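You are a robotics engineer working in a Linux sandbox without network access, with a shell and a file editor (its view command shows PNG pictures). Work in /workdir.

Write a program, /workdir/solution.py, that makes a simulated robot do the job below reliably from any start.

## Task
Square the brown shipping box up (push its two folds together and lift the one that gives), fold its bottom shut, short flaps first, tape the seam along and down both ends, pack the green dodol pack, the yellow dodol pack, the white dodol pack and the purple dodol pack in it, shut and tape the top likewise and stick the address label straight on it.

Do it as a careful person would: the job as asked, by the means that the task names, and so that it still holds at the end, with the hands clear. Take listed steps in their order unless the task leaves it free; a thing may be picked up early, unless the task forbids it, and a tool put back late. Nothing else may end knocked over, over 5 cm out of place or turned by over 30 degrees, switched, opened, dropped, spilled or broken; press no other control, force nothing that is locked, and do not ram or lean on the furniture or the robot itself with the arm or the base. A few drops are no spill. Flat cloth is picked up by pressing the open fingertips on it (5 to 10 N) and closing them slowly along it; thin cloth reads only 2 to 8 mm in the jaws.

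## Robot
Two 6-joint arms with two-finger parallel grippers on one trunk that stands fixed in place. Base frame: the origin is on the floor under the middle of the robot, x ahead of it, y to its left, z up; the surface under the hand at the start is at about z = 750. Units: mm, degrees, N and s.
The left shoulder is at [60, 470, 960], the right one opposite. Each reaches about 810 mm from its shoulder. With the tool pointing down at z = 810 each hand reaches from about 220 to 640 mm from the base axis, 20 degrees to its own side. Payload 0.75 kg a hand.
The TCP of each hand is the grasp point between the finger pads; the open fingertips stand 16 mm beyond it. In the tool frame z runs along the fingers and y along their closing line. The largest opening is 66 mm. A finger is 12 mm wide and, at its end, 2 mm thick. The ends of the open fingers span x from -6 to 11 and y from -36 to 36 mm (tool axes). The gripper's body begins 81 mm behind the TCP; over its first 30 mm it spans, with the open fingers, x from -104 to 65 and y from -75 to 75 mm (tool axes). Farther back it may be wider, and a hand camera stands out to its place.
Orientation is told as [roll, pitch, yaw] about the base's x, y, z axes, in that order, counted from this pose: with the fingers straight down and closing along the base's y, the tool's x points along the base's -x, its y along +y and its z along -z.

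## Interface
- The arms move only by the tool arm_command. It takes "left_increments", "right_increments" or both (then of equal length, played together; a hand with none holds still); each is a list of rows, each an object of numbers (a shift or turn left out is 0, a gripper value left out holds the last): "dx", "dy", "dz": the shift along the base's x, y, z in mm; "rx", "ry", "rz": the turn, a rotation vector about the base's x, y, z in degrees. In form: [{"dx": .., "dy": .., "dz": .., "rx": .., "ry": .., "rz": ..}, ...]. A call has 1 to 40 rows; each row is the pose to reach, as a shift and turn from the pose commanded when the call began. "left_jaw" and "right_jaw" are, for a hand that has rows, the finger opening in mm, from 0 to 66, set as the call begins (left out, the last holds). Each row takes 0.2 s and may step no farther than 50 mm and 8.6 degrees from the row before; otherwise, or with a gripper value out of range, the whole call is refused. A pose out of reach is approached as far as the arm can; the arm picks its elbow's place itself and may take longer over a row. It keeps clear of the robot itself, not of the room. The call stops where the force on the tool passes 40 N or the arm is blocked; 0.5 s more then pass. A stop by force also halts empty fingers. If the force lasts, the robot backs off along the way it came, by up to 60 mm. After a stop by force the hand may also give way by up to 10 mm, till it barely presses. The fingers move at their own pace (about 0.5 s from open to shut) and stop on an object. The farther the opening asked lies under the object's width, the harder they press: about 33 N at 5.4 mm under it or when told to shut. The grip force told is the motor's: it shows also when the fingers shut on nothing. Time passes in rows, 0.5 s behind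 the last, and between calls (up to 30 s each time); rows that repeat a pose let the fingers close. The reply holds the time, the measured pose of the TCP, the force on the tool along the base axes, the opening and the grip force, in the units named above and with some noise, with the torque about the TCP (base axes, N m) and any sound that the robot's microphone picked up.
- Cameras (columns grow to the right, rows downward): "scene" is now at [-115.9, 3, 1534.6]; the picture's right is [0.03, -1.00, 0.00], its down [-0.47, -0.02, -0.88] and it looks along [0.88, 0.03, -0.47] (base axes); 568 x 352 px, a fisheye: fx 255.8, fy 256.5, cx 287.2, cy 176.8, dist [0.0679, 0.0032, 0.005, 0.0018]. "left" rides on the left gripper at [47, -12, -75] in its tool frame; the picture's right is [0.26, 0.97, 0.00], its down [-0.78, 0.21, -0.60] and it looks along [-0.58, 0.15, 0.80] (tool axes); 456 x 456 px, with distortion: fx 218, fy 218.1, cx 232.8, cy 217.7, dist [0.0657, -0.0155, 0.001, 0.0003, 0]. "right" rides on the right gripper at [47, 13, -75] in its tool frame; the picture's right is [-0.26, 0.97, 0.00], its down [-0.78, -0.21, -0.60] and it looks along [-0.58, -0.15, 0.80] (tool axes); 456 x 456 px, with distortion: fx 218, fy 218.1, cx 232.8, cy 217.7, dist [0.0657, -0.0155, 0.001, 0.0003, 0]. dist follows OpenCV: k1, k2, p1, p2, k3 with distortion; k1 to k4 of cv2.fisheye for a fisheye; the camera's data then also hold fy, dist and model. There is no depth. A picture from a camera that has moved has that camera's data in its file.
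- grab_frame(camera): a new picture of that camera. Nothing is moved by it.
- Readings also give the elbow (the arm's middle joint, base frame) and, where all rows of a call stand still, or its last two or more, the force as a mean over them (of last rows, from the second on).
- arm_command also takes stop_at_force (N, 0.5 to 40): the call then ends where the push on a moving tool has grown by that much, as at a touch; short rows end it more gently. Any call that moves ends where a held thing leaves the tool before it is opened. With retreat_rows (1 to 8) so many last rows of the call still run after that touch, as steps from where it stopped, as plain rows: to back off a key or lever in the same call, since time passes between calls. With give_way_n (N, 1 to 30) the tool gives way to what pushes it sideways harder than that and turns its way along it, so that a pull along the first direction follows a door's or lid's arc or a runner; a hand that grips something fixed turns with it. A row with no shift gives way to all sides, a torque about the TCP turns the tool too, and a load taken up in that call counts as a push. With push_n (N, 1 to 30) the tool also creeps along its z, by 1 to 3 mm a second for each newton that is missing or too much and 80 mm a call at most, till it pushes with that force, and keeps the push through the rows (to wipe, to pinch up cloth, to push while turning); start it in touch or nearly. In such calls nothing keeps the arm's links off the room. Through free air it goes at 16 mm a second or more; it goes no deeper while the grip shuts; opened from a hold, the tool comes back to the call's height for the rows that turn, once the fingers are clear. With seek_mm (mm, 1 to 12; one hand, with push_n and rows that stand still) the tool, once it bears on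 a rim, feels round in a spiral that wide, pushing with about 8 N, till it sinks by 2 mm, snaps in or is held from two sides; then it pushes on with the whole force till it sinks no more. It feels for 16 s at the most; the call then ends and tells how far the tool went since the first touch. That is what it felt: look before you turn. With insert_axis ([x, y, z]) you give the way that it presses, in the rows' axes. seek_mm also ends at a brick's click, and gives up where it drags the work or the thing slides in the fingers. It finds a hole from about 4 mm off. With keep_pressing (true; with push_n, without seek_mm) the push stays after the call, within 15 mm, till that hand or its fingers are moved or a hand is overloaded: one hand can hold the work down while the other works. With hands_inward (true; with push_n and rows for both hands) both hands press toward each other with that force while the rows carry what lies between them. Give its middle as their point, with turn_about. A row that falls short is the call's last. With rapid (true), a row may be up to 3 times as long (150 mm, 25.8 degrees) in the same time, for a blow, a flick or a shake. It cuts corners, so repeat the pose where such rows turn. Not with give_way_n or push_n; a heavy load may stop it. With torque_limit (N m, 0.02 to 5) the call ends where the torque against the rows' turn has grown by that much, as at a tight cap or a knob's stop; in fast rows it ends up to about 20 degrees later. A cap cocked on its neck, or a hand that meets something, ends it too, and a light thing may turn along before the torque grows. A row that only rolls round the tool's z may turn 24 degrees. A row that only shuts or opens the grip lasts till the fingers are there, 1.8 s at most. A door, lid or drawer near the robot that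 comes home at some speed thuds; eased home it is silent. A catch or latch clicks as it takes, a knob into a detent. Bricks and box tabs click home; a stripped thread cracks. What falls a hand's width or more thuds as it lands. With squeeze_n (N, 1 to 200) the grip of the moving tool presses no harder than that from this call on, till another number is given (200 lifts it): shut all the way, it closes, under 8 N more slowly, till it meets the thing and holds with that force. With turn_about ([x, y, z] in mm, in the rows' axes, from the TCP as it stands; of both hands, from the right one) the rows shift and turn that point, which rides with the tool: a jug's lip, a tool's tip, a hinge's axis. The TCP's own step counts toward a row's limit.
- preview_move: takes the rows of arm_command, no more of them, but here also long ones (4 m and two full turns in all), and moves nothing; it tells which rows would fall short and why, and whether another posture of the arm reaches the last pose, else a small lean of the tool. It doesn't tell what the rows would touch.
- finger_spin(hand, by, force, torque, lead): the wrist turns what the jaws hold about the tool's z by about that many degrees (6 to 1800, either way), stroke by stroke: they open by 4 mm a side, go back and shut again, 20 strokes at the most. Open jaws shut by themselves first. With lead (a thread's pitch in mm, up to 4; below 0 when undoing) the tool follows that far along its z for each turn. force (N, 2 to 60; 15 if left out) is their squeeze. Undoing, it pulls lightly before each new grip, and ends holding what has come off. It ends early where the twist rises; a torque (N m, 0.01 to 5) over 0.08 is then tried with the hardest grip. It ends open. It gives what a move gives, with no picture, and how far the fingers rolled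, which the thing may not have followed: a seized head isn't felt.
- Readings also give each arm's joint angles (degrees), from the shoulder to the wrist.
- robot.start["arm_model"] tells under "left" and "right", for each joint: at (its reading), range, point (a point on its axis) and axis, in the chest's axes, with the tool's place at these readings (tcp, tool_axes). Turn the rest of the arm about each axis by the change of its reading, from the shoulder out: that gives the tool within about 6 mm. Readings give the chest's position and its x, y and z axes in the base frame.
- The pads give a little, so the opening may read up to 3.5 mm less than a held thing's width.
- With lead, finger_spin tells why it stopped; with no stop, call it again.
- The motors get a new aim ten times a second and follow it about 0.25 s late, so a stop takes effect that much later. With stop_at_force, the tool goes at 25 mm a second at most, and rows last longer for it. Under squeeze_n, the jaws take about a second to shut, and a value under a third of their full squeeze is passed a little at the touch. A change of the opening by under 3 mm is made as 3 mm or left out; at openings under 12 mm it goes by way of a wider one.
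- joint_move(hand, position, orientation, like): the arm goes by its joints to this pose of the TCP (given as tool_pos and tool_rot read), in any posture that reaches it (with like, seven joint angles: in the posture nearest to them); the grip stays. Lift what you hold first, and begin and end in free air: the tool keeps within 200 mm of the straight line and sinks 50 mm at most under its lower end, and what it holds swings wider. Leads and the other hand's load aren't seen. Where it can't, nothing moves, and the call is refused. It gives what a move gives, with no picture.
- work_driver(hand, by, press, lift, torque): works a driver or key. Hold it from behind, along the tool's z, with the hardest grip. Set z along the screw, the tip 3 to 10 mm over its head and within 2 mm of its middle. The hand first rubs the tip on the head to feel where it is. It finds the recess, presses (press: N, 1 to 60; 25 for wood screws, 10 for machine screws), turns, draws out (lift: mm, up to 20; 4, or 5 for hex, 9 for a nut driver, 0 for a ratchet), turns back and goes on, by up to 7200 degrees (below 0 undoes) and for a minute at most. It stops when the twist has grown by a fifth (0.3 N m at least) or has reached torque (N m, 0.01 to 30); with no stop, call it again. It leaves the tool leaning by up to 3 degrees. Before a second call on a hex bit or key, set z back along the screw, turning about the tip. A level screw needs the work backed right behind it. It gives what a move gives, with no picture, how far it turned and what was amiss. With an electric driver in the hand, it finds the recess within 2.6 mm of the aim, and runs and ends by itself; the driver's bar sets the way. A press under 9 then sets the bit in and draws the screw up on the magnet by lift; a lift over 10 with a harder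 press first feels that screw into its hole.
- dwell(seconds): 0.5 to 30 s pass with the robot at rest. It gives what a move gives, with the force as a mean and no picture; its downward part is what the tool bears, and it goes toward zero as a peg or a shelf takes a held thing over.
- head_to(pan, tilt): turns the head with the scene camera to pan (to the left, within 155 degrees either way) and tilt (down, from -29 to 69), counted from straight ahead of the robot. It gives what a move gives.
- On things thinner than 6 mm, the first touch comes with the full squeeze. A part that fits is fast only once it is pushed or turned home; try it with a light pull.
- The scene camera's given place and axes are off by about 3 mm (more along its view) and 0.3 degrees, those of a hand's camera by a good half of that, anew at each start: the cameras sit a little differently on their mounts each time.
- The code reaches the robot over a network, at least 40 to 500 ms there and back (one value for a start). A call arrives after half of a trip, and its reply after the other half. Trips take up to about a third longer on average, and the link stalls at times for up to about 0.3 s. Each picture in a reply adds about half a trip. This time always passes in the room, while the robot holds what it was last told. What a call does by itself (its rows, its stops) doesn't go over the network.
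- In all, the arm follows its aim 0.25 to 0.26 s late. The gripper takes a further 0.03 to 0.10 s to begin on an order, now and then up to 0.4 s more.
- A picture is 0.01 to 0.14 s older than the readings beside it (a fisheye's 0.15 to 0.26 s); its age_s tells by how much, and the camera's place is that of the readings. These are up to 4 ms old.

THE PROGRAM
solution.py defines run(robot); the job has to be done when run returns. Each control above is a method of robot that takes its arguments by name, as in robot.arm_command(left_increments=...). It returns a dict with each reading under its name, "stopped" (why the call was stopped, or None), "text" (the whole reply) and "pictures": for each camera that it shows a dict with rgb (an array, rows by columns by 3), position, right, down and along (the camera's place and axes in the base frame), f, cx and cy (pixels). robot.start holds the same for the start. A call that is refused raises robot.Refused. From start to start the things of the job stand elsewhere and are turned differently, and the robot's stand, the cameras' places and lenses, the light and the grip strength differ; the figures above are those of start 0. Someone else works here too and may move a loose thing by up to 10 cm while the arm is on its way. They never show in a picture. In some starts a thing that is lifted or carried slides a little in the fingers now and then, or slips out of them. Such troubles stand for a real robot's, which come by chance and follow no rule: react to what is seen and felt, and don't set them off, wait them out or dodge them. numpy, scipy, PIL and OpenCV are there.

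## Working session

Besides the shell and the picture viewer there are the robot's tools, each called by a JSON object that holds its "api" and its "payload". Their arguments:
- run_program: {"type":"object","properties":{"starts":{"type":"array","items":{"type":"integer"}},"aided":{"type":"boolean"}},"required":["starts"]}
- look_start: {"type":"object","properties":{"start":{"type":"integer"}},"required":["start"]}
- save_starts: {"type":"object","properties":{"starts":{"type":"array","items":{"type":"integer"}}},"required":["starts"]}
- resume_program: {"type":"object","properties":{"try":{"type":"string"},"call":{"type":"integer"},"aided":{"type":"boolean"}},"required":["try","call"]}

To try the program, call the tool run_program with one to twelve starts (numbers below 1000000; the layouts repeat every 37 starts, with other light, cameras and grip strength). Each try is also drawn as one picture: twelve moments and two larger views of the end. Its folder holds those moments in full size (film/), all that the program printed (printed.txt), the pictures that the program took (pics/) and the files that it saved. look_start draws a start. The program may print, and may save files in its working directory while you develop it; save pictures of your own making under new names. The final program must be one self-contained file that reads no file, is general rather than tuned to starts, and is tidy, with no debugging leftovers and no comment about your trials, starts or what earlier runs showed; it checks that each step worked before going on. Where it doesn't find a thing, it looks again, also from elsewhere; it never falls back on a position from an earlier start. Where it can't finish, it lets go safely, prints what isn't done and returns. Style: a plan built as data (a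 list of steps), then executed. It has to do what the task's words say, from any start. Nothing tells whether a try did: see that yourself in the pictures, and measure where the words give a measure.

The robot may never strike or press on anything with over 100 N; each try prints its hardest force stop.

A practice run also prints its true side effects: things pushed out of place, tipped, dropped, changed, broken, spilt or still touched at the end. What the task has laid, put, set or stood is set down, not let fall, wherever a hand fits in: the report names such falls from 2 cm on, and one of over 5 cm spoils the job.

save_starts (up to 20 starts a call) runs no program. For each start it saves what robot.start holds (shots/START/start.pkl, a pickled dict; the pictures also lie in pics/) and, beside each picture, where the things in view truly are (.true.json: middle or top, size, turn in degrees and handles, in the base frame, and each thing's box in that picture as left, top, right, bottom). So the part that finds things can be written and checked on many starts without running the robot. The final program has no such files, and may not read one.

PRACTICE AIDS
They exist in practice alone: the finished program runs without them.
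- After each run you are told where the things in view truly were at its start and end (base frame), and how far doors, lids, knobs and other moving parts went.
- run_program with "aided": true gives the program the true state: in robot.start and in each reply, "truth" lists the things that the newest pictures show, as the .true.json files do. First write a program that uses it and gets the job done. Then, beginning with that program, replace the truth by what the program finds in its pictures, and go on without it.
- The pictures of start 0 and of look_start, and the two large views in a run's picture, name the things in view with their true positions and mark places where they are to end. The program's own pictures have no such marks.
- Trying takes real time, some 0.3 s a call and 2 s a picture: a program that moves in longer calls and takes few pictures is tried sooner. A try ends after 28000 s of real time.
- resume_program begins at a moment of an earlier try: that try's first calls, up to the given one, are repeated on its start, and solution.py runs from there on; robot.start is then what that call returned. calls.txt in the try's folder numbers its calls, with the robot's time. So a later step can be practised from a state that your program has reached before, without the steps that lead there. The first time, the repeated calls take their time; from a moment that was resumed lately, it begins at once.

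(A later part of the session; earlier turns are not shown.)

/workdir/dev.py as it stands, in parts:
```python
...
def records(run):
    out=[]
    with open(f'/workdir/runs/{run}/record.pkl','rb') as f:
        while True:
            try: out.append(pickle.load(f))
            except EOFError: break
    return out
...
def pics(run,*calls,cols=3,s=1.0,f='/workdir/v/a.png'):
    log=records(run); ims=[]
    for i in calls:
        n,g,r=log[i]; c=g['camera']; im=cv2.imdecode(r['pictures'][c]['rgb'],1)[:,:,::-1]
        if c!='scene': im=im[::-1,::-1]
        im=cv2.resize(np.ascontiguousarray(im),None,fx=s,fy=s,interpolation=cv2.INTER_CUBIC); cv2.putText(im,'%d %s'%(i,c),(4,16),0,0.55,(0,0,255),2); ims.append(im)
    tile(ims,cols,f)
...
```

{"api": "run_program", "payload": {"starts": [12,13,14,15,16,17,18,19], "aided": true}}

```text
start 12: the program ran to its end; ended at 1588 s after 497 calls; force stops 0; side effects: none; picture: runs/085_start12/film.png
truly, at the start (base frame, mm): brown shipping box middle [452.0, -127.0, 752.0], turned -98.0 degrees; green dodol pack middle [293.0, 187.0, 768.0], turned 151.0 degrees; brown shipping box inside top [410.0, -121.0, 833.0], turned -98.0 degrees; yellow dodol pack middle [353.0, 93.0, 768.0], turned 17.0 degrees; white dodol pack middle [464.0, 102.0, 768.0], turned 0.0 degrees; purple dodol pack middle [584.0, 51.0, 768.0], turned -11.0 degrees; address label middle [573.0, 181.0, 825.0], turned -94.0 degrees; brown shipping box left bottom flap middle [372.0, -85.0, 758.0], turned to 0.0 degrees (shut 90.0, open 0.0); brown shipping box front bottom flap middle [364.0, -114.0, 752.0], turned to 0.0 degrees (shut 90.0, open 0.0); brown shipping box left wall middle [456.0, -97.0, 758.0], turned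 to 2.0 degrees (shut 90.0, open 0.0); brown shipping box back bottom flap middle [341.0, -272.0, 761.0], turned to 0.0 degrees (shut 90.0, open 0.0); brown shipping box back wall middle [429.0, -285.0, 761.0], turned to 178.0 degrees (shut 90.0, open 0.0); brown shipping box left top flap middle [540.0, -109.0, 758.0], turned to 0.0 degrees (shut 90.0, open 0.0); brown shipping box front top flap middle [539.0, -139.0, 752.0], turned to 0.0 degrees (shut 90.0, open 0.0); brown shipping box back top flap middle [517.0, -297.0, 761.0], turned to 0.0 degrees (shut 90.0, open 0.0); label feeder middle [611.0, 178.0, 787.0], turned -94.0 degrees
truly, at the end (base frame, mm): brown shipping box middle [408.0, 37.0, 800.0], turned -26.0 degrees; address label middle [388.0, -4.0, 850.0], turned -115.0 degrees; red tape gun middle [475.0, -507.0, 779.0], turned 16.0 degrees
truly, parts that move: brown shipping box left bottom flap turns from 90 (shut) to 0 (open) degrees: 0 at the start, 0 to 145.4 on the way, 89.7 at the end; brown shipping box front bottom flap turns from 90 (shut) to 0 (open) degrees: 0 at the start, -2.3 to 90.3 on the way, 90 at the end; brown shipping box left wall turns from 90 (shut) to 0 (open) degrees: 2 at the start, 2 to 135 on the way, 88.3 at the end; brown shipping box back bottom flap turns from 90 (shut) to 0 (open) degrees: 0 at the start, -2 to 90.3 on the way, 90 at the end; brown shipping box back wall turns from 90 (shut) to 0 (open) degrees: 178 at the start, 45 to 178 on the way, 91.7 at the end; brown shipping box left top flap turns from 90 (shut) to 0 (open) degrees: 0 at the start, 0 to 100 on the way, 90 at the end; brown shipping box front top flap turns from 90 (shut) to 0 (open) degrees: 0 at the start, -31.6 to 90.3 on the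 way, 90.2 at the end; brown shipping box back top flap turns from 90 (shut) to 0 (open) degrees: 0 at the start, -35.9 to 90.3 on the way, 90.2 at the end
6@244 rrrrrrrrrrrrrrrrrS; FAILED 13@385 a move was stopped: row 8 (right hand): the held thing left the tool tape approach 
    box u 379 -39 -26 sq 90 [90 90 90 90] TRUE sq 88 [89 90 89 90] err -2.2 2.7 -0.0 yaw -0.1 tilt 0
13@455 rrrrrrrrrrrrrrrrrS; 15@497 ;

start 13: the program ran to its end; ended at 1739 s after 471 calls; force stops 0; side effects: none; picture: runs/085_start13/film.png
truly, at the start (base frame, mm): brown shipping box middle [436.0, -117.0, 752.0], turned -58.0 degrees; green dodol pack middle [305.0, 205.0, 768.0], turned -9.0 degrees; brown shipping box inside top [400.0, -139.0, 833.0], turned -58.0 degrees; yellow dodol pack middle [315.0, 74.0, 768.0], turned -180.0 degrees; white dodol pack middle [415.0, 197.0, 768.0], turned -16.0 degrees; purple dodol pack middle [434.0, 115.0, 768.0], turned 1.0 degrees; address label middle [549.0, 139.0, 825.0], turned -91.0 degrees; brown shipping box left bottom flap middle [348.0, -136.0, 758.0], turned to 0.0 degrees (shut 90.0, open 0.0); brown shipping box front bottom flap middle [360.0, -164.0, 752.0], turned to 0.0 degrees (shut 90.0, open 0.0); brown shipping box left wall middle [420.0, -91.0, 758.0], turned to 2.0 degrees (shut 90.0, open 0.0); brown shipping box left top flap middle [492.0, -46.0, 758.0], turned to 0.0 degrees (shut 90.0, open 0.0); brown shipping box front top flap middle [511.0, -70.0, 752.0], turned to 0.0 degrees (shut 90.0, open 0.0); brown shipping box back bottom flap middle [445.0, -299.0, 761.0], turned to 0.0 degrees (shut 90.0, open 0.0); brown shipping box back wall middle [520.0, -252.0, 761.0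], turned to 178.0 degrees (shut 90.0, open 0.0); label feeder middle [587.0, 138.0, 787.0], turned -91.0 degrees; brown shipping box back top flap middle [596.0, -205.0, 761.0], turned to 0.0 degrees (shut 90.0, open 0.0)
truly, at the end (base frame, mm): brown shipping box middle [415.0, 38.0, 800.0], turned -25.0 degrees; address label middle [397.0, -2.0, 850.0], turned -114.0 degrees; red tape gun middle [466.0, -550.0, 779.0], turned 22.0 degrees
truly, parts that move: brown shipping box left bottom flap turns from 90 (shut) to 0 (open) degrees: 0 at the start, 0 to 145.8 on the way, 89.7 at the end; brown shipping box front bottom flap turns from 90 (shut) to 0 (open) degrees: 0 at the start, -2.5 to 90.3 on the way, 90 at the end; brown shipping box left wall turns from 90 (shut) to 0 (open) degrees: 2 at the start, 2 to 135 on the way, 88.2 at the end; brown shipping box left top flap turns from 90 (shut) to 0 (open) degrees: 0 at the start, 0 to 99.8 on the way, 90 at the end; brown shipping box front top flap turns from 90 (shut) to 0 (open) degrees: 0 at the start, -30.5 to 90.3 on the way, 90.2 at the end; brown shipping box back bottom flap turns from 90 (shut) to 0 (open) degrees: 0 at the start, -2 to 90.3 on the way, 90 at the end; brown shipping box back wall turns from 90 (shut) to 0 (open) degrees: 178 at the start, 45 to 178 on the way, 91.8 at the end; brown shipping box back top flap turns from 90 (shut) to 0 (open) degrees: 0 at the start, -33 to 90.3 on the way, 90.2 at the end
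6@250 rrrrrrrrrrrrrrrrrS; 13@429 rrrrrrrrrrrrrrrrrS; 15@471 ;

start 14: the program ran to its end; ended at 341 s after 104 calls; force stops 0; side effects: order soursop is still touched; picture: runs/085_start14/film.png
truly, at the start (base frame, mm): green dodol pack middle [397.0, 142.0, 768.0], turned 112.0 degrees; brown shipping box inside top [485.0, -153.0, 833.0], turned -112.0 degrees; yellow dodol pack middle [388.0, 28.0, 768.0], turned 52.0 degrees; white dodol pack middle [498.0, 151.0, 768.0], turned -127.0 degrees; purple dodol pack middle [524.0, 14.0, 768.0], turned 6.0 degrees; address label middle [657.0, 94.0, 825.0], turned -76.0 degrees; brown shipping box back bottom flap middle [382.0, -284.0, 761.0], turned to 0.0 degrees (shut 90.0, open 0.0); brown shipping box front bottom flap middle [442.0, -136.0, 752.0], turned to 0.0 degrees (shut 90.0, open 0.0); brown shipping box left bottom flap middle [457.0, -109.0, 758.0], turned to 0.0 degrees (shut 90.0, open 0.0); brown shipping box back wall middle [465.0, -317.0, 761.0], turned to 178.0 degrees (shut 90.0, open 0.0); brown shipping box left wall middle [536.0, -141.0, 758.0], turned to 2.0 degrees (shut 90.0, open 0.0); brown shipping box back top flap middle [547.0, -350.0, 761.0], turned to 0.0 degrees (shut 90.0, open 0.0); brown shipping box front top flap middle [607.0, -202.0, 752.0], turned to 0.0 degrees (shut 90.0, open 0.0); brown shipping box left top flap middle [615.0, -173.0, 758.0], turned to 0.0 degrees (shut 90.0, open 0.0)
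truly, at the end (base frame, mm): green dodol pack middle [385.0, 125.0, 774.0], turned 114.0 degrees; brown shipping box inside top [485.0, -153.0, 833.0], turned -112.0 degrees; yellow dodol pack middle [388.0, 28.0, 768.0], turned 52.0 degrees; white dodol pack middle [498.0, 151.0, 768.0], turned -127.0 degrees; purple dodol pack middle [524.0, 14.0, 768.0], turned 6.0 degrees; address label middle [657.0, 94.0, 825.0], turned -76.0 degrees; brown shipping box left bottom flap middle [457.0, -109.0, 758.0], turned to 0.0 degrees (shut 90.0, open 0.0); brown shipping box front bottom flap middle [442.0, -136.0, 752.0], turned to 0.0 degrees (shut 90.0, open 0.0); brown shipping box left wall middle [536.0, -141.0, 758.0], turned to 2.0 degrees (shut 90.0, open 0.0); label feeder middle [694.0, 103.0, 787.0], turned -76.0 degrees; brown shipping box left top flap middle [615.0, -173.0, 758.0], turned to 0.0 degrees (shut 90.0, open 0.0); brown shipping box front top flap middle [607.0, -202.0, 752.0], turned to 0.0 degrees (shut 90.0, open 0.0); brown shipping box back bottom flap middle [382.0, -284.0, 761.0], turned to 0.0 degrees (shut 90.0, open 0.0); brown shipping box back wall middle [465.0, -317.0, 761.0], turned to 178.0 degrees (shut 90.0, open 0.0)
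truly, parts that move: brown shipping box back bottom flap turns from 90 (shut) to 0 (open) degrees: 0 at the start, 0 to 0 on the way, 0 at the end; brown shipping box front bottom flap turns from 90 (shut) to 0 (open) degrees: 0 at the start, 0 to 0 on the way, 0 at the end; brown shipping box left bottom flap turns from 90 (shut) to 0 (open) degrees: 0 at the start, 0 to 0 on the way, 0 at the end; brown shipping box back wall turns from 90 (shut) to 0 (open) degrees: 178 at the start, 178 to 178 on the way, 178 at the end; brown shipping box left wall turns from 90 (shut) to 0 (open) degrees: 2 at the start, 2 to 2 on the way, 2 at the end; brown shipping box back top flap turns from 90 (shut) to 0 (open) degrees: 0 at the start, 0 to 0 on the way, 0 at the end; brown shipping box front top flap turns from 90 (shut) to 0 (open) degrees: 0 at the start, 0 to 0 on the way, 0 at the end; brown shipping box left top flap turns from 90 (shut) to 0 (open) degrees: 0 at the start, 0 to 0 on the way, 0 at the end
FAILED 2@54 the green pack is not square between the fingers put_aside take_pack 
    box l 498 -242 -112 sq 2 [0 0 0 0] TRUE sq 2 [0 0 0 0] err -2.3 2.5 -0.2 yaw 0.3 tilt 0
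FAILED 2@69 the green pack is not square between the fingers put_aside take_pack 
    box l 498 -242 -112 sq 2 [0 0 0 0] TRUE sq 2 [0 0 0 0] err -2.3 2.9 -0.1 yaw 0.2 tilt 0
FAILED 2@85 the green pack is not square between the fingers put_aside take_pack 
    box l 498 -242 -112 sq 2 [0 0 0 0] TRUE sq 2 [0 0 0 0] err -2.3 2.9 -0.1 yaw 0.2 tilt 0
FAILED 2@101 the green pack is not square between the fingers put_aside take_pack 
    box l 498 -242 -112 sq 2 [0 0 0 0] TRUE sq 2 [0 0 0 0] err -2.3 2.9 -0.1 yaw 0.2 tilt 0

start 15: the program ran to its end; ended at 1872 s after 576 calls; force stops 0; side effects: none; picture: runs/085_start15/film.png
truly, at the start (base frame, mm): brown shipping box middle [485.0, -92.0, 752.0], turned -82.0 degrees; green dodol pack middle [331.0, 198.0, 768.0], turned 13.0 degrees; brown shipping box inside top [443.0, -98.0, 833.0], turned -82.0 degrees; yellow dodol pack middle [312.0, 88.0, 768.0], turned 13.0 degrees; white dodol pack middle [480.0, 191.0, 768.0], turned -143.0 degrees; purple dodol pack middle [454.0, 89.0, 768.0], turned -29.0 degrees; address label middle [616.0, 117.0, 825.0], turned -74.0 degrees; brown shipping box left bottom flap middle [396.0, -75.0, 758.0], turned to 0.0 degrees (shut 90.0, open 0.0); brown shipping box front bottom flap middle [397.0, -105.0, 752.0], turned to 0.0 degrees (shut 90.0, open 0.0); brown shipping box left wall middle [480.0, -62.0, 758.0], turned to 2.0 degrees (shut 90.0, open 0.0); brown shipping box back bottom flap middle [420.0, -263.0, 761.0], turned to 0.0 degrees (shut 90.0, open 0.0); brown shipping box back wall middle [508.0, -250.0, 761.0], turned to 178.0 degrees (shut 90.0, open 0.0); brown shipping box left top flap middle [564.0, -50.0, 758.0], turned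 to 0.0 degrees (shut 90.0, open 0.0); brown shipping box front top flap middle [573.0, -79.0, 752.0], turned to 0.0 degrees (shut 90.0, open 0.0); brown shipping box back top flap middle [596.0, -237.0, 761.0], turned to 0.0 degrees (shut 90.0, open 0.0); label feeder middle [652.0, 127.0, 787.0], turned -74.0 degrees
truly, at the end (base frame, mm): brown shipping box middle [408.0, 27.0, 800.0], turned -29.0 degrees; address label middle [386.0, -16.0, 850.0], turned -121.0 degrees; red tape gun middle [524.0, -488.0, 779.0], turned 22.0 degrees
truly, parts that move: brown shipping box left bottom flap turns from 90 (shut) to 0 (open) degrees: 0 at the start, -0.8 to 145.8 on the way, 89.7 at the end; brown shipping box front bottom flap turns from 90 (shut) to 0 (open) degrees: 0 at the start, -2.3 to 90.3 on the way, 90 at the end; brown shipping box left wall turns from 90 (shut) to 0 (open) degrees: 2 at the start, 2 to 135 on the way, 87.6 at the end; brown shipping box back bottom flap turns from 90 (shut) to 0 (open) degrees: 0 at the start, -4.5 to 90.3 on the way, 90 at the end; brown shipping box back wall turns from 90 (shut) to 0 (open) degrees: 178 at the start, 45 to 178 on the way, 92.4 at the end; brown shipping box left top flap turns from 90 (shut) to 0 (open) degrees: 0 at the start, -2.6 to 100 on the way, 90 at the end; brown shipping box front top flap turns from 90 (shut) to 0 (open) degrees: 0 at the start, -35.1 to 90.3 on the way, 90.3 at the end; brown shipping box back top flap turns from 90 (shut) to 0 (open) degrees: 0 at the start, -36.8 to 90.3 on the way, 90.2 at the end
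FAILED 3@140 a move was stopped: row 6 (right hand): the held thing left the tool loosen rest 
    box l 422 -139 -80 sq 2 [0 0 0 0] TRUE sq 2 [ 0  0  0 -1] err -94.7 -1.6 -99.9 yaw -0.9 tilt 3
3@187 ; FAILED 6@291 a move was stopped: row 21 (right hand): the held thing left the tool tape put_gun_back rrrrrrrrrrrrrrS
    box b 375 -48 -26 sq 91 [90 90 90 90] TRUE sq 90 [90 90 90 90] err -13.9 -4.2 0.0 yaw -0.2 tilt 0
6@356 rrrrrrrrrrrrrrrrrS; 13@530 rrrrrrrrrrrrrrrrrS; 15@576 ;

start 16: the program ran to its end; ended at 1494 s after 478 calls; force stops 0; side effects: none; picture: runs/085_start16/film.png
truly, at the start (base frame, mm): brown shipping box middle [490.0, -77.0, 752.0], turned -95.0 degrees; green dodol pack middle [387.0, 149.0, 768.0], turned 138.0 degrees; brown shipping box inside top [448.0, -74.0, 833.0], turned -95.0 degrees; yellow dodol pack middle [331.0, 26.0, 768.0], turned -101.0 degrees; white dodol pack middle [515.0, 188.0, 768.0], turned 14.0 degrees; purple dodol pack middle [498.0, 98.0, 768.0], turned 6.0 degrees; address label middle [636.0, 154.0, 825.0], turned -106.0 degrees; brown shipping box back bottom flap middle [388.0, -229.0, 761.0], turned to 0.0 degrees (shut 90.0, open 0.0); brown shipping box front bottom flap middle [402.0, -70.0, 752.0], turned to 0.0 degrees (shut 90.0, open 0.0); brown shipping box back wall middle [477.0, -237.0, 761.0], turned to 178.0 degrees (shut 90.0, open 0.0); brown shipping box left bottom flap middle [408.0, -40.0, 758.0], turned to 0.0 degrees (shut 90.0, open 0.0); brown shipping box left wall middle [493.0, -47.0, 758.0], turned to 2.0 degrees (shut 90.0, open 0.0); brown shipping box back top flap middle [565.0, -244.0, 761.0], turned to 0.0 degrees (shut 90.0, open 0.0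); brown shipping box front top flap middle [579.0, -85.0, 752.0], turned to 0.0 degrees (shut 90.0, open 0.0); brown shipping box left top flap middle [577.0, -54.0, 758.0], turned to 0.0 degrees (shut 90.0, open 0.0); label feeder middle [672.0, 144.0, 787.0], turned -106.0 degrees
truly, at the end (base frame, mm): brown shipping box middle [420.0, 32.0, 800.0], turned -27.0 degrees; address label middle [403.0, -8.0, 850.0], turned -117.0 degrees
truly, parts that move: brown shipping box back bottom flap turns from 90 (shut) to 0 (open) degrees: 0 at the start, -2 to 90.3 on the way, 90 at the end; brown shipping box front bottom flap turns from 90 (shut) to 0 (open) degrees: 0 at the start, -2.2 to 90.3 on the way, 90 at the end; brown shipping box back wall turns from 90 (shut) to 0 (open) degrees: 178 at the start, 45 to 178 on the way, 92.4 at the end; brown shipping box left bottom flap turns from 90 (shut) to 0 (open) degrees: 0 at the start, 0 to 144.8 on the way, 89.7 at the end; brown shipping box left wall turns from 90 (shut) to 0 (open) degrees: 2 at the start, 2 to 135 on the way, 87.6 at the end; brown shipping box back top flap turns from 90 (shut) to 0 (open) degrees: 0 at the start, -38.2 to 90.3 on the way, 90.2 at the end; brown shipping box front top flap turns from 90 (shut) to 0 (open) degrees: 0 at the start, -33 to 90.3 on the way, 90.3 at the end; brown shipping box left top flap turns from 90 (shut) to 0 (open) degrees: 0 at the start, 0 to 99.9 on the way, 90 at the end
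6@251 rrrrrrrrrrrrrrrrrS; 13@436 rrrrrrrrrrrrrrrrrSrSrSrS; 15@478 ;

start 17: the program ran to its end; ended at 1519 s after 464 calls; force stops 0; side effects: none; picture: runs/085_start17/film.png
truly, at the start (base frame, mm): brown shipping box middle [440.0, -48.0, 752.0], turned -90.0 degrees; green dodol pack middle [330.0, 242.0, 768.0], turned -3.0 degrees; brown shipping box inside top [398.0, -48.0, 833.0], turned -90.0 degrees; yellow dodol pack middle [316.0, 149.0, 768.0], turned -81.0 degrees; white dodol pack middle [472.0, 262.0, 768.0], turned -142.0 degrees; purple dodol pack middle [474.0, 147.0, 768.0], turned -30.0 degrees; address label middle [563.0, 207.0, 825.0], turned -90.0 degrees; brown shipping box left bottom flap middle [355.0, -17.0, 758.0], turned to 0.0 degrees (shut 90.0, open 0.0); brown shipping box front bottom flap middle [351.0, -48.0, 752.0], turned to 0.0 degrees (shut 90.0, open 0.0); brown shipping box left wall middle [440.0, -17.0, 758.0], turned to 2.0 degrees (shut 90.0, open 0.0); brown shipping box back bottom flap middle [351.0, -207.0, 761.0], turned to 0.0 degrees (shut 90.0, open 0.0); brown shipping box back wall middle [440.0, -207.0, 761.0], turned to 178.0 degrees (shut 90.0, open 0.0); brown shipping box left top flap middle [525.0, -17.0, 758.0], turned to 0.0 degrees (shut 90.0, open 0.0); brown shipping box front top flap middle [529.0, -48.0, 752.0], turned to 0.0 degrees (shut 90.0, open 0.0); brown shipping box back top flap middle [529.0, -207.0, 761.0], turned to 0.0 degrees (shut 90.0, open 0.0); label feeder middle [601.0, 208.0, 787.0], turned -90.0 degrees
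truly, at the end (base frame, mm): brown shipping box middle [415.0, 32.0, 800.0], turned -25.0 degrees; address label middle [394.0, -9.0, 850.0], turned -115.0 degrees; red tape gun middle [472.0, -455.0, 779.0], turned 9.0 degrees
truly, parts that move: brown shipping box left bottom flap turns from 90 (shut) to 0 (open) degrees: 0 at the start, 0 to 146.7 on the way, 89.7 at the end; brown shipping box front bottom flap turns from 90 (shut) to 0 (open) degrees: 0 at the start, -2.4 to 90.3 on the way, 90 at the end; brown shipping box left wall turns from 90 (shut) to 0 (open) degrees: 2 at the start, 2 to 135 on the way, 88.1 at the end; brown shipping box back bottom flap turns from 90 (shut) to 0 (open) degrees: 0 at the start, -2 to 90.3 on the way, 90 at the end; brown shipping box back wall turns from 90 (shut) to 0 (open) degrees: 178 at the start, 45 to 178 on the way, 91.9 at the end; brown shipping box left top flap turns from 90 (shut) to 0 (open) degrees: 0 at the start, 0 to 98.7 on the way, 90 at the end; brown shipping box front top flap turns from 90 (shut) to 0 (open) degrees: 0 at the start, -32.7 to 90.3 on the way, 90.3 at the end; brown shipping box back top flap turns from 90 (shut) to 0 (open) degrees: 0 at the start, -37.8 to 90.3 on the way, 90.2 at the end
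6@244 rrrrrrrrrrrrrrrrS; 13@422 rrrrrrrrrrrrrrrrrS; 15@464 ;

start 18: the program ran to its end; ended at 1679 s after 534 calls; force stops 0; side effects: none; picture: runs/085_start18/film.png
truly, at the start (base frame, mm): green dodol pack middle [380.0, 142.0, 768.0], turned -3.0 degrees; brown shipping box inside top [484.0, -136.0, 833.0], turned -114.0 degrees; yellow dodol pack middle [391.0, 72.0, 768.0], turned -178.0 degrees; white dodol pack middle [498.0, 142.0, 768.0], turned 3.0 degrees; purple dodol pack middle [498.0, 48.0, 768.0], turned 6.0 degrees; address label middle [613.0, 107.0, 825.0], turned -90.0 degrees; brown shipping box front bottom flap middle [441.0, -117.0, 752.0], turned to 0.0 degrees (shut 90.0, open 0.0); brown shipping box left bottom flap middle [457.0, -91.0, 758.0], turned to 0.0 degrees (shut 90.0, open 0.0); brown shipping box back bottom flap middle [377.0, -263.0, 761.0], turned to 0.0 degrees (shut 90.0, open 0.0); brown shipping box left wall middle [535.0, -125.0, 758.0], turned to 2.0 degrees (shut 90.0, open 0.0); brown shipping box back wall middle [458.0, -299.0, 761.0], turned to 178.0 degrees (shut 90.0, open 0.0); brown shipping box left top flap middle [612.0, -160.0, 758.0], turned to 0.0 degrees (shut 90.0, open 0.0); brown shipping box front top flap middle [604.0, -189.0, 752.0], turned to 0.0 degrees (shut 90.0, open 0.0); brown shipping box back top flap middle [539.0, -335.0, 761.0], turned to 0.0 degrees (shut 90.0, open 0.0); label feeder middle [651.0, 108.0, 787.0], turned -90.0 degrees
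truly, at the end (base frame, mm): brown shipping box middle [412.0, 29.0, 800.0], turned -27.0 degrees; address label middle [396.0, -13.0, 850.0], turned -116.0 degrees; red tape gun middle [516.0, -551.0, 779.0], turned 7.0 degrees
truly, parts that move: brown shipping box front bottom flap turns from 90 (shut) to 0 (open) degrees: 0 at the start, -2.3 to 90.3 on the way, 90 at the end; brown shipping box left bottom flap turns from 90 (shut) to 0 (open) degrees: 0 at the start, 0 to 146.2 on the way, 89.7 at the end; brown shipping box back bottom flap turns from 90 (shut) to 0 (open) degrees: 0 at the start, -5 to 90.3 on the way, 90 at the end; brown shipping box left wall turns from 90 (shut) to 0 (open) degrees: 2 at the start, 2 to 135 on the way, 87.6 at the end; brown shipping box back wall turns from 90 (shut) to 0 (open) degrees: 178 at the start, 45 to 178 on the way, 92.4 at the end; brown shipping box left top flap turns from 90 (shut) to 0 (open) degrees: 0 at the start, 0 to 100 on the way, 90 at the end; brown shipping box front top flap turns from 90 (shut) to 0 (open) degrees: 0 at the start, -33 to 90.3 on the way, 90.3 at the end; brown shipping box back top flap turns from 90 (shut) to 0 (open) degrees: 0 at the start, -35.7 to 90.3 on the way, 90.2 at the end
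6@309 rrrrrrrrrrrrrrrrrS; 13@488 rrrrrrrrrrrrrrrrrS; 15@534 ;

start 19: the program ran to its end; ended at 1590 s after 507 calls; force stops 0; side effects: none; picture: runs/085_start19/film.png
truly, at the start (base frame, mm): brown shipping box middle [448.0, -110.0, 752.0], turned -72.0 degrees; green dodol pack middle [579.0, 98.0, 768.0], turned -106.0 degrees; brown shipping box inside top [408.0, -123.0, 833.0], turned -72.0 degrees; yellow dodol pack middle [356.0, 136.0, 768.0], turned 172.0 degrees; white dodol pack middle [512.0, 193.0, 768.0], turned 3.0 degrees; purple dodol pack middle [493.0, 93.0, 768.0], turned -104.0 degrees; address label middle [669.0, 146.0, 825.0], turned -102.0 degrees; brown shipping box left bottom flap middle [358.0, -108.0, 758.0], turned to 0.0 degrees (shut 90.0, open 0.0); brown shipping box front bottom flap middle [363.0, -138.0, 752.0], turned to 0.0 degrees (shut 90.0, open 0.0); brown shipping box left wall middle [438.0, -81.0, 758.0], turned to 2.0 degrees (shut 90.0, open 0.0); brown shipping box back bottom flap middle [413.0, -290.0, 761.0], turned to 0.0 degrees (shut 90.0, open 0.0); brown shipping box back wall middle [498.0, -262.0, 761.0], turned to 178.0 degrees (shut 90.0, open 0.0); brown shipping box left top flap middle [519.0, -55.0, 758.0], turned to 0.0 degrees (shut 90.0, open 0.0); brown shipping box front top flap middle [532.0, -82.0, 752.0], turned to 0.0 degrees (shut 90.0, open 0.0); brown shipping box back top flap middle [582.0, -234.0, 761.0], turned to 0.0 degrees (shut 90.0, open 0.0)
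truly, at the end (base frame, mm): brown shipping box middle [411.0, 35.0, 800.0], turned -24.0 degrees; address label middle [395.0, -8.0, 850.0], turned -114.0 degrees; red tape gun middle [519.0, -515.0, 779.0], turned -28.0 degrees
truly, parts that move: brown shipping box left bottom flap turns from 90 (shut) to 0 (open) degrees: 0 at the start, 0 to 146.8 on the way, 89.7 at the end; brown shipping box front bottom flap turns from 90 (shut) to 0 (open) degrees: 0 at the start, -2.3 to 90.3 on the way, 90 at the end; brown shipping box left wall turns from 90 (shut) to 0 (open) degrees: 2 at the start, 2 to 135 on the way, 87.6 at the end; brown shipping box back bottom flap turns from 90 (shut) to 0 (open) degrees: 0 at the start, -2.1 to 90.3 on the way, 90 at the end; brown shipping box back wall turns from 90 (shut) to 0 (open) degrees: 178 at the start, 45 to 178 on the way, 92.4 at the end; brown shipping box left top flap turns from 90 (shut) to 0 (open) degrees: 0 at the start, 0 to 99.7 on the way, 90 at the end; brown shipping box front top flap turns from 90 (shut) to 0 (open) degrees: 0 at the start, -33.4 to 90.3 on the way, 90.3 at the end; brown shipping box back top flap turns from 90 (shut) to 0 (open) degrees: 0 at the start, -32.9 to 90.3 on the way, 90.2 at the end
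6@279 rrrrrrrrrrrrrrrrrS; 13@465 rrrrrrrrrrrrrrrrrS; 15@507 ;
```

```bash
cd /workdir && cat > /tmp/b.py <<'E'
from dev import *
def tr(run,a,b,k,h):
    log=records(run)
    for i in range(a,b):
        n,g,r=log[i]; x=[x for x in r.get('truth',[]) if x['name'].startswith(k)]
        s='' if h+'_tool_pos' not in r else 't%.1f %s %s F%s j%.1f g%.0f'%(r['time_s'],np.round(r[h+'_tool_pos']).astype(int),np.round(r[h+'_tool_rot']).astype(int),np.round(r[h+'_wrist_force']).astype(int),r[h+'_gripper_width'],r[h+'_finger_force'])
        print(i,n[:5],g.get('camera',''),s,*([np.array(x[0]['centre']).astype(int),x[0]['yaw'],x[0].get('tilt')] if x else []),(r.get('stopped') or '')[:40])
if __name__=='__main__':
    tr('085_start14',50,57,'green','left'); print(); tr('085_start12',378,387,'red tape','right'); print(); tr('082_start2',384,390,'red tape','right'); print(); tr('085_start15',132,142,'brown shipping box back wall','right')
E
cp /tmp/b.py tr.py; python3 tr.py | cut -c1-200; python3 -c "
from dev import *
pics('085_start14',52,56,cols=2)"
```

```text
50 arm_c  t195.9 [ 364  524 1178] [  0 -15  10] F[1 0 2] j60.8 g0 [397 142 768] 112.0 0 
51 arm_c  t202.9 [393 153 848] [  2 -10 -74] F[ 1 -1  4] j60.8 g0 [397 142 768] 112.0 0 
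52 grab_ left  [397 142 768] 112.0 0 
53 arm_c  t205.8 [402 136 803] [  2 -12 -74] F[-14  14  29] j61.6 g2 [357 120 768] 112.0 0 
54 arm_c  t210.7 [400 139 780] [  2 -10 -74] F[2 0 3] j0.0 g26 [373 124 777] 123.0 77 
55 grab_ scene  [373 124 777] 123.0 78 
56 grab_ left  [373 124 777] 123.0 78 

378 arm_c  t1209.4 [ 441 -536  854] [  -1   41 -166] F[ 1 -1  4] j46.0 g0 [ 475 -502  779] 16.0 0 
379 grab_ right  [ 475 -502  779] 16.0 0 
380 arm_c  t1212.9 [ 438 -540  776] [   0   41 -166] F[-5  2  6] j46.0 g0 [ 475 -502  779] 16.0 0 
381 arm_c  t1214.3 [ 439 -540  775] [   0   41 -166] F[-4  2  6] j21.8 g33 [ 475 -501  779] 15.0 0 
382 arm_c  t1217.1 [ 439 -538  851] [  -1   41 -166] F[  0   0 -11] j21.8 g33 [ 478 -502  846] 16.0 11 
383 grab_ scene  [ 478 -502  846] 16.0 11 
384 arm_c  t1220.6 [ 492 -472  913] [  33   38 -104] F[2 0 1] j0.0 g26 [ 493 -512  779] 64.0 0 stopped in row 8 (right hand): the held 
385 joint  t1221.5 [ 494 -471  918] [  34   38 -104] F[-1  0 -6] j0.0 g26 [ 493 -512  779] 64.0 0 
386 grab_ scene  [ 493 -512  779] 64.0 0 

384 arm_c  t1219.7 [ 411 -620  769] [  -3   39 -177] F[-5  2  6] j21.8 g34 [ 464 -598  779] 7.0 0 
385 arm_c  t1222.7 [ 411 -623  843] [  -2   38 -177] F[ -1   1 -11] j21.8 g33 [ 465 -599  844] 7.0 11 
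386 grab_ scene  [ 465 -598  844] 7.0 11 
387 arm_c  t1226.5 [ 486 -539  909] [  35   32 -106] F[ 1 -1  0] j0.0 g26 [ 502 -588  779] 47.0 0 stopped in row 9 (right hand): the held 
388 joint  t1227.5 [ 486 -538  913] [  35   32 -106] F[ 0  0 -6] j0.0 g26 [ 502 -588  779] 47.0 0 
389 grab_ scene  [ 502 -588  779] 47.0 0 
Traceback (most recent call last):
  File "/workdir/tr.py", line 9, in <module>
    tr('085_start14',50,57,'green','left'); print(); tr('085_start12',378,387,'red tape','right'); print(); tr('082_start2',384,390,'red tape','right'); print(); tr('085_start15',132,142,'brown shipping box back wall','right')
                                                                                                                                                                  ~~^^^^^^^^^^^^^^^^^^^^^^^^^^^^^^^^^^^^^^^^^^^^^^^^^^^^^^^^^^^^^^
  File "/workdir/tr.py", line 7, in tr
    print(i,n[:5],g.get('camera',''),s,*([np.array(x[0]['centre']).astype(int),x[0]['yaw'],x[0].get('tilt')] if x else []),(r.get('stopped') or '')[:40])
                                                                               ~~~~^^^^^^^
KeyError: 'yaw'
```

View /workdir/v/a.png

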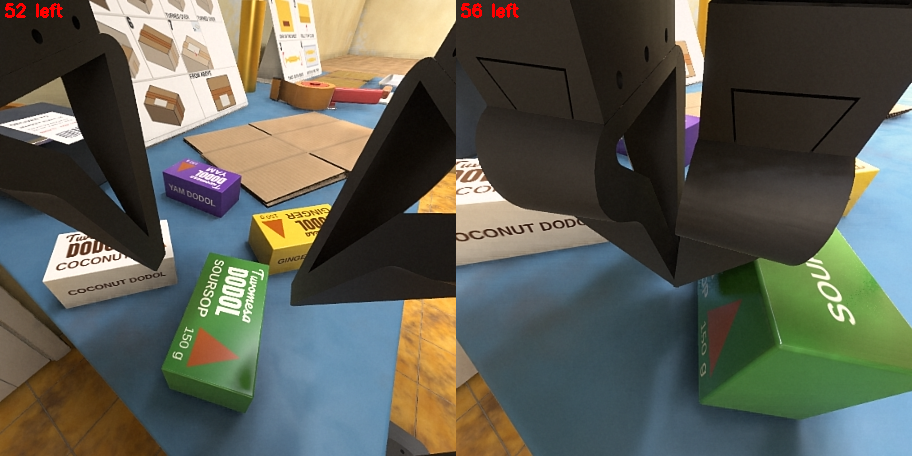

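```bash
cd /workdir && ls prog && wc -l prog/*
```

```text
00_head.py
10_geometry.py
20_shapes.py
30_arms.py
40_view.py
50_world.py
60_paths.py
70_room.py
80_steps.py
90_run.py
95_debug.py
96_devrun.py
    17 prog/00_head.py
   257 prog/10_geometry.py
   214 prog/20_shapes.py
   245 prog/30_arms.py
   308 prog/40_view.py
   272 prog/50_world.py
   396 prog/60_paths.py
   184 prog/70_room.py
   445 prog/80_steps.py
    46 prog/90_run.py
   120 prog/95_debug.py
    49 prog/96_devrun.py
  2553 total
```

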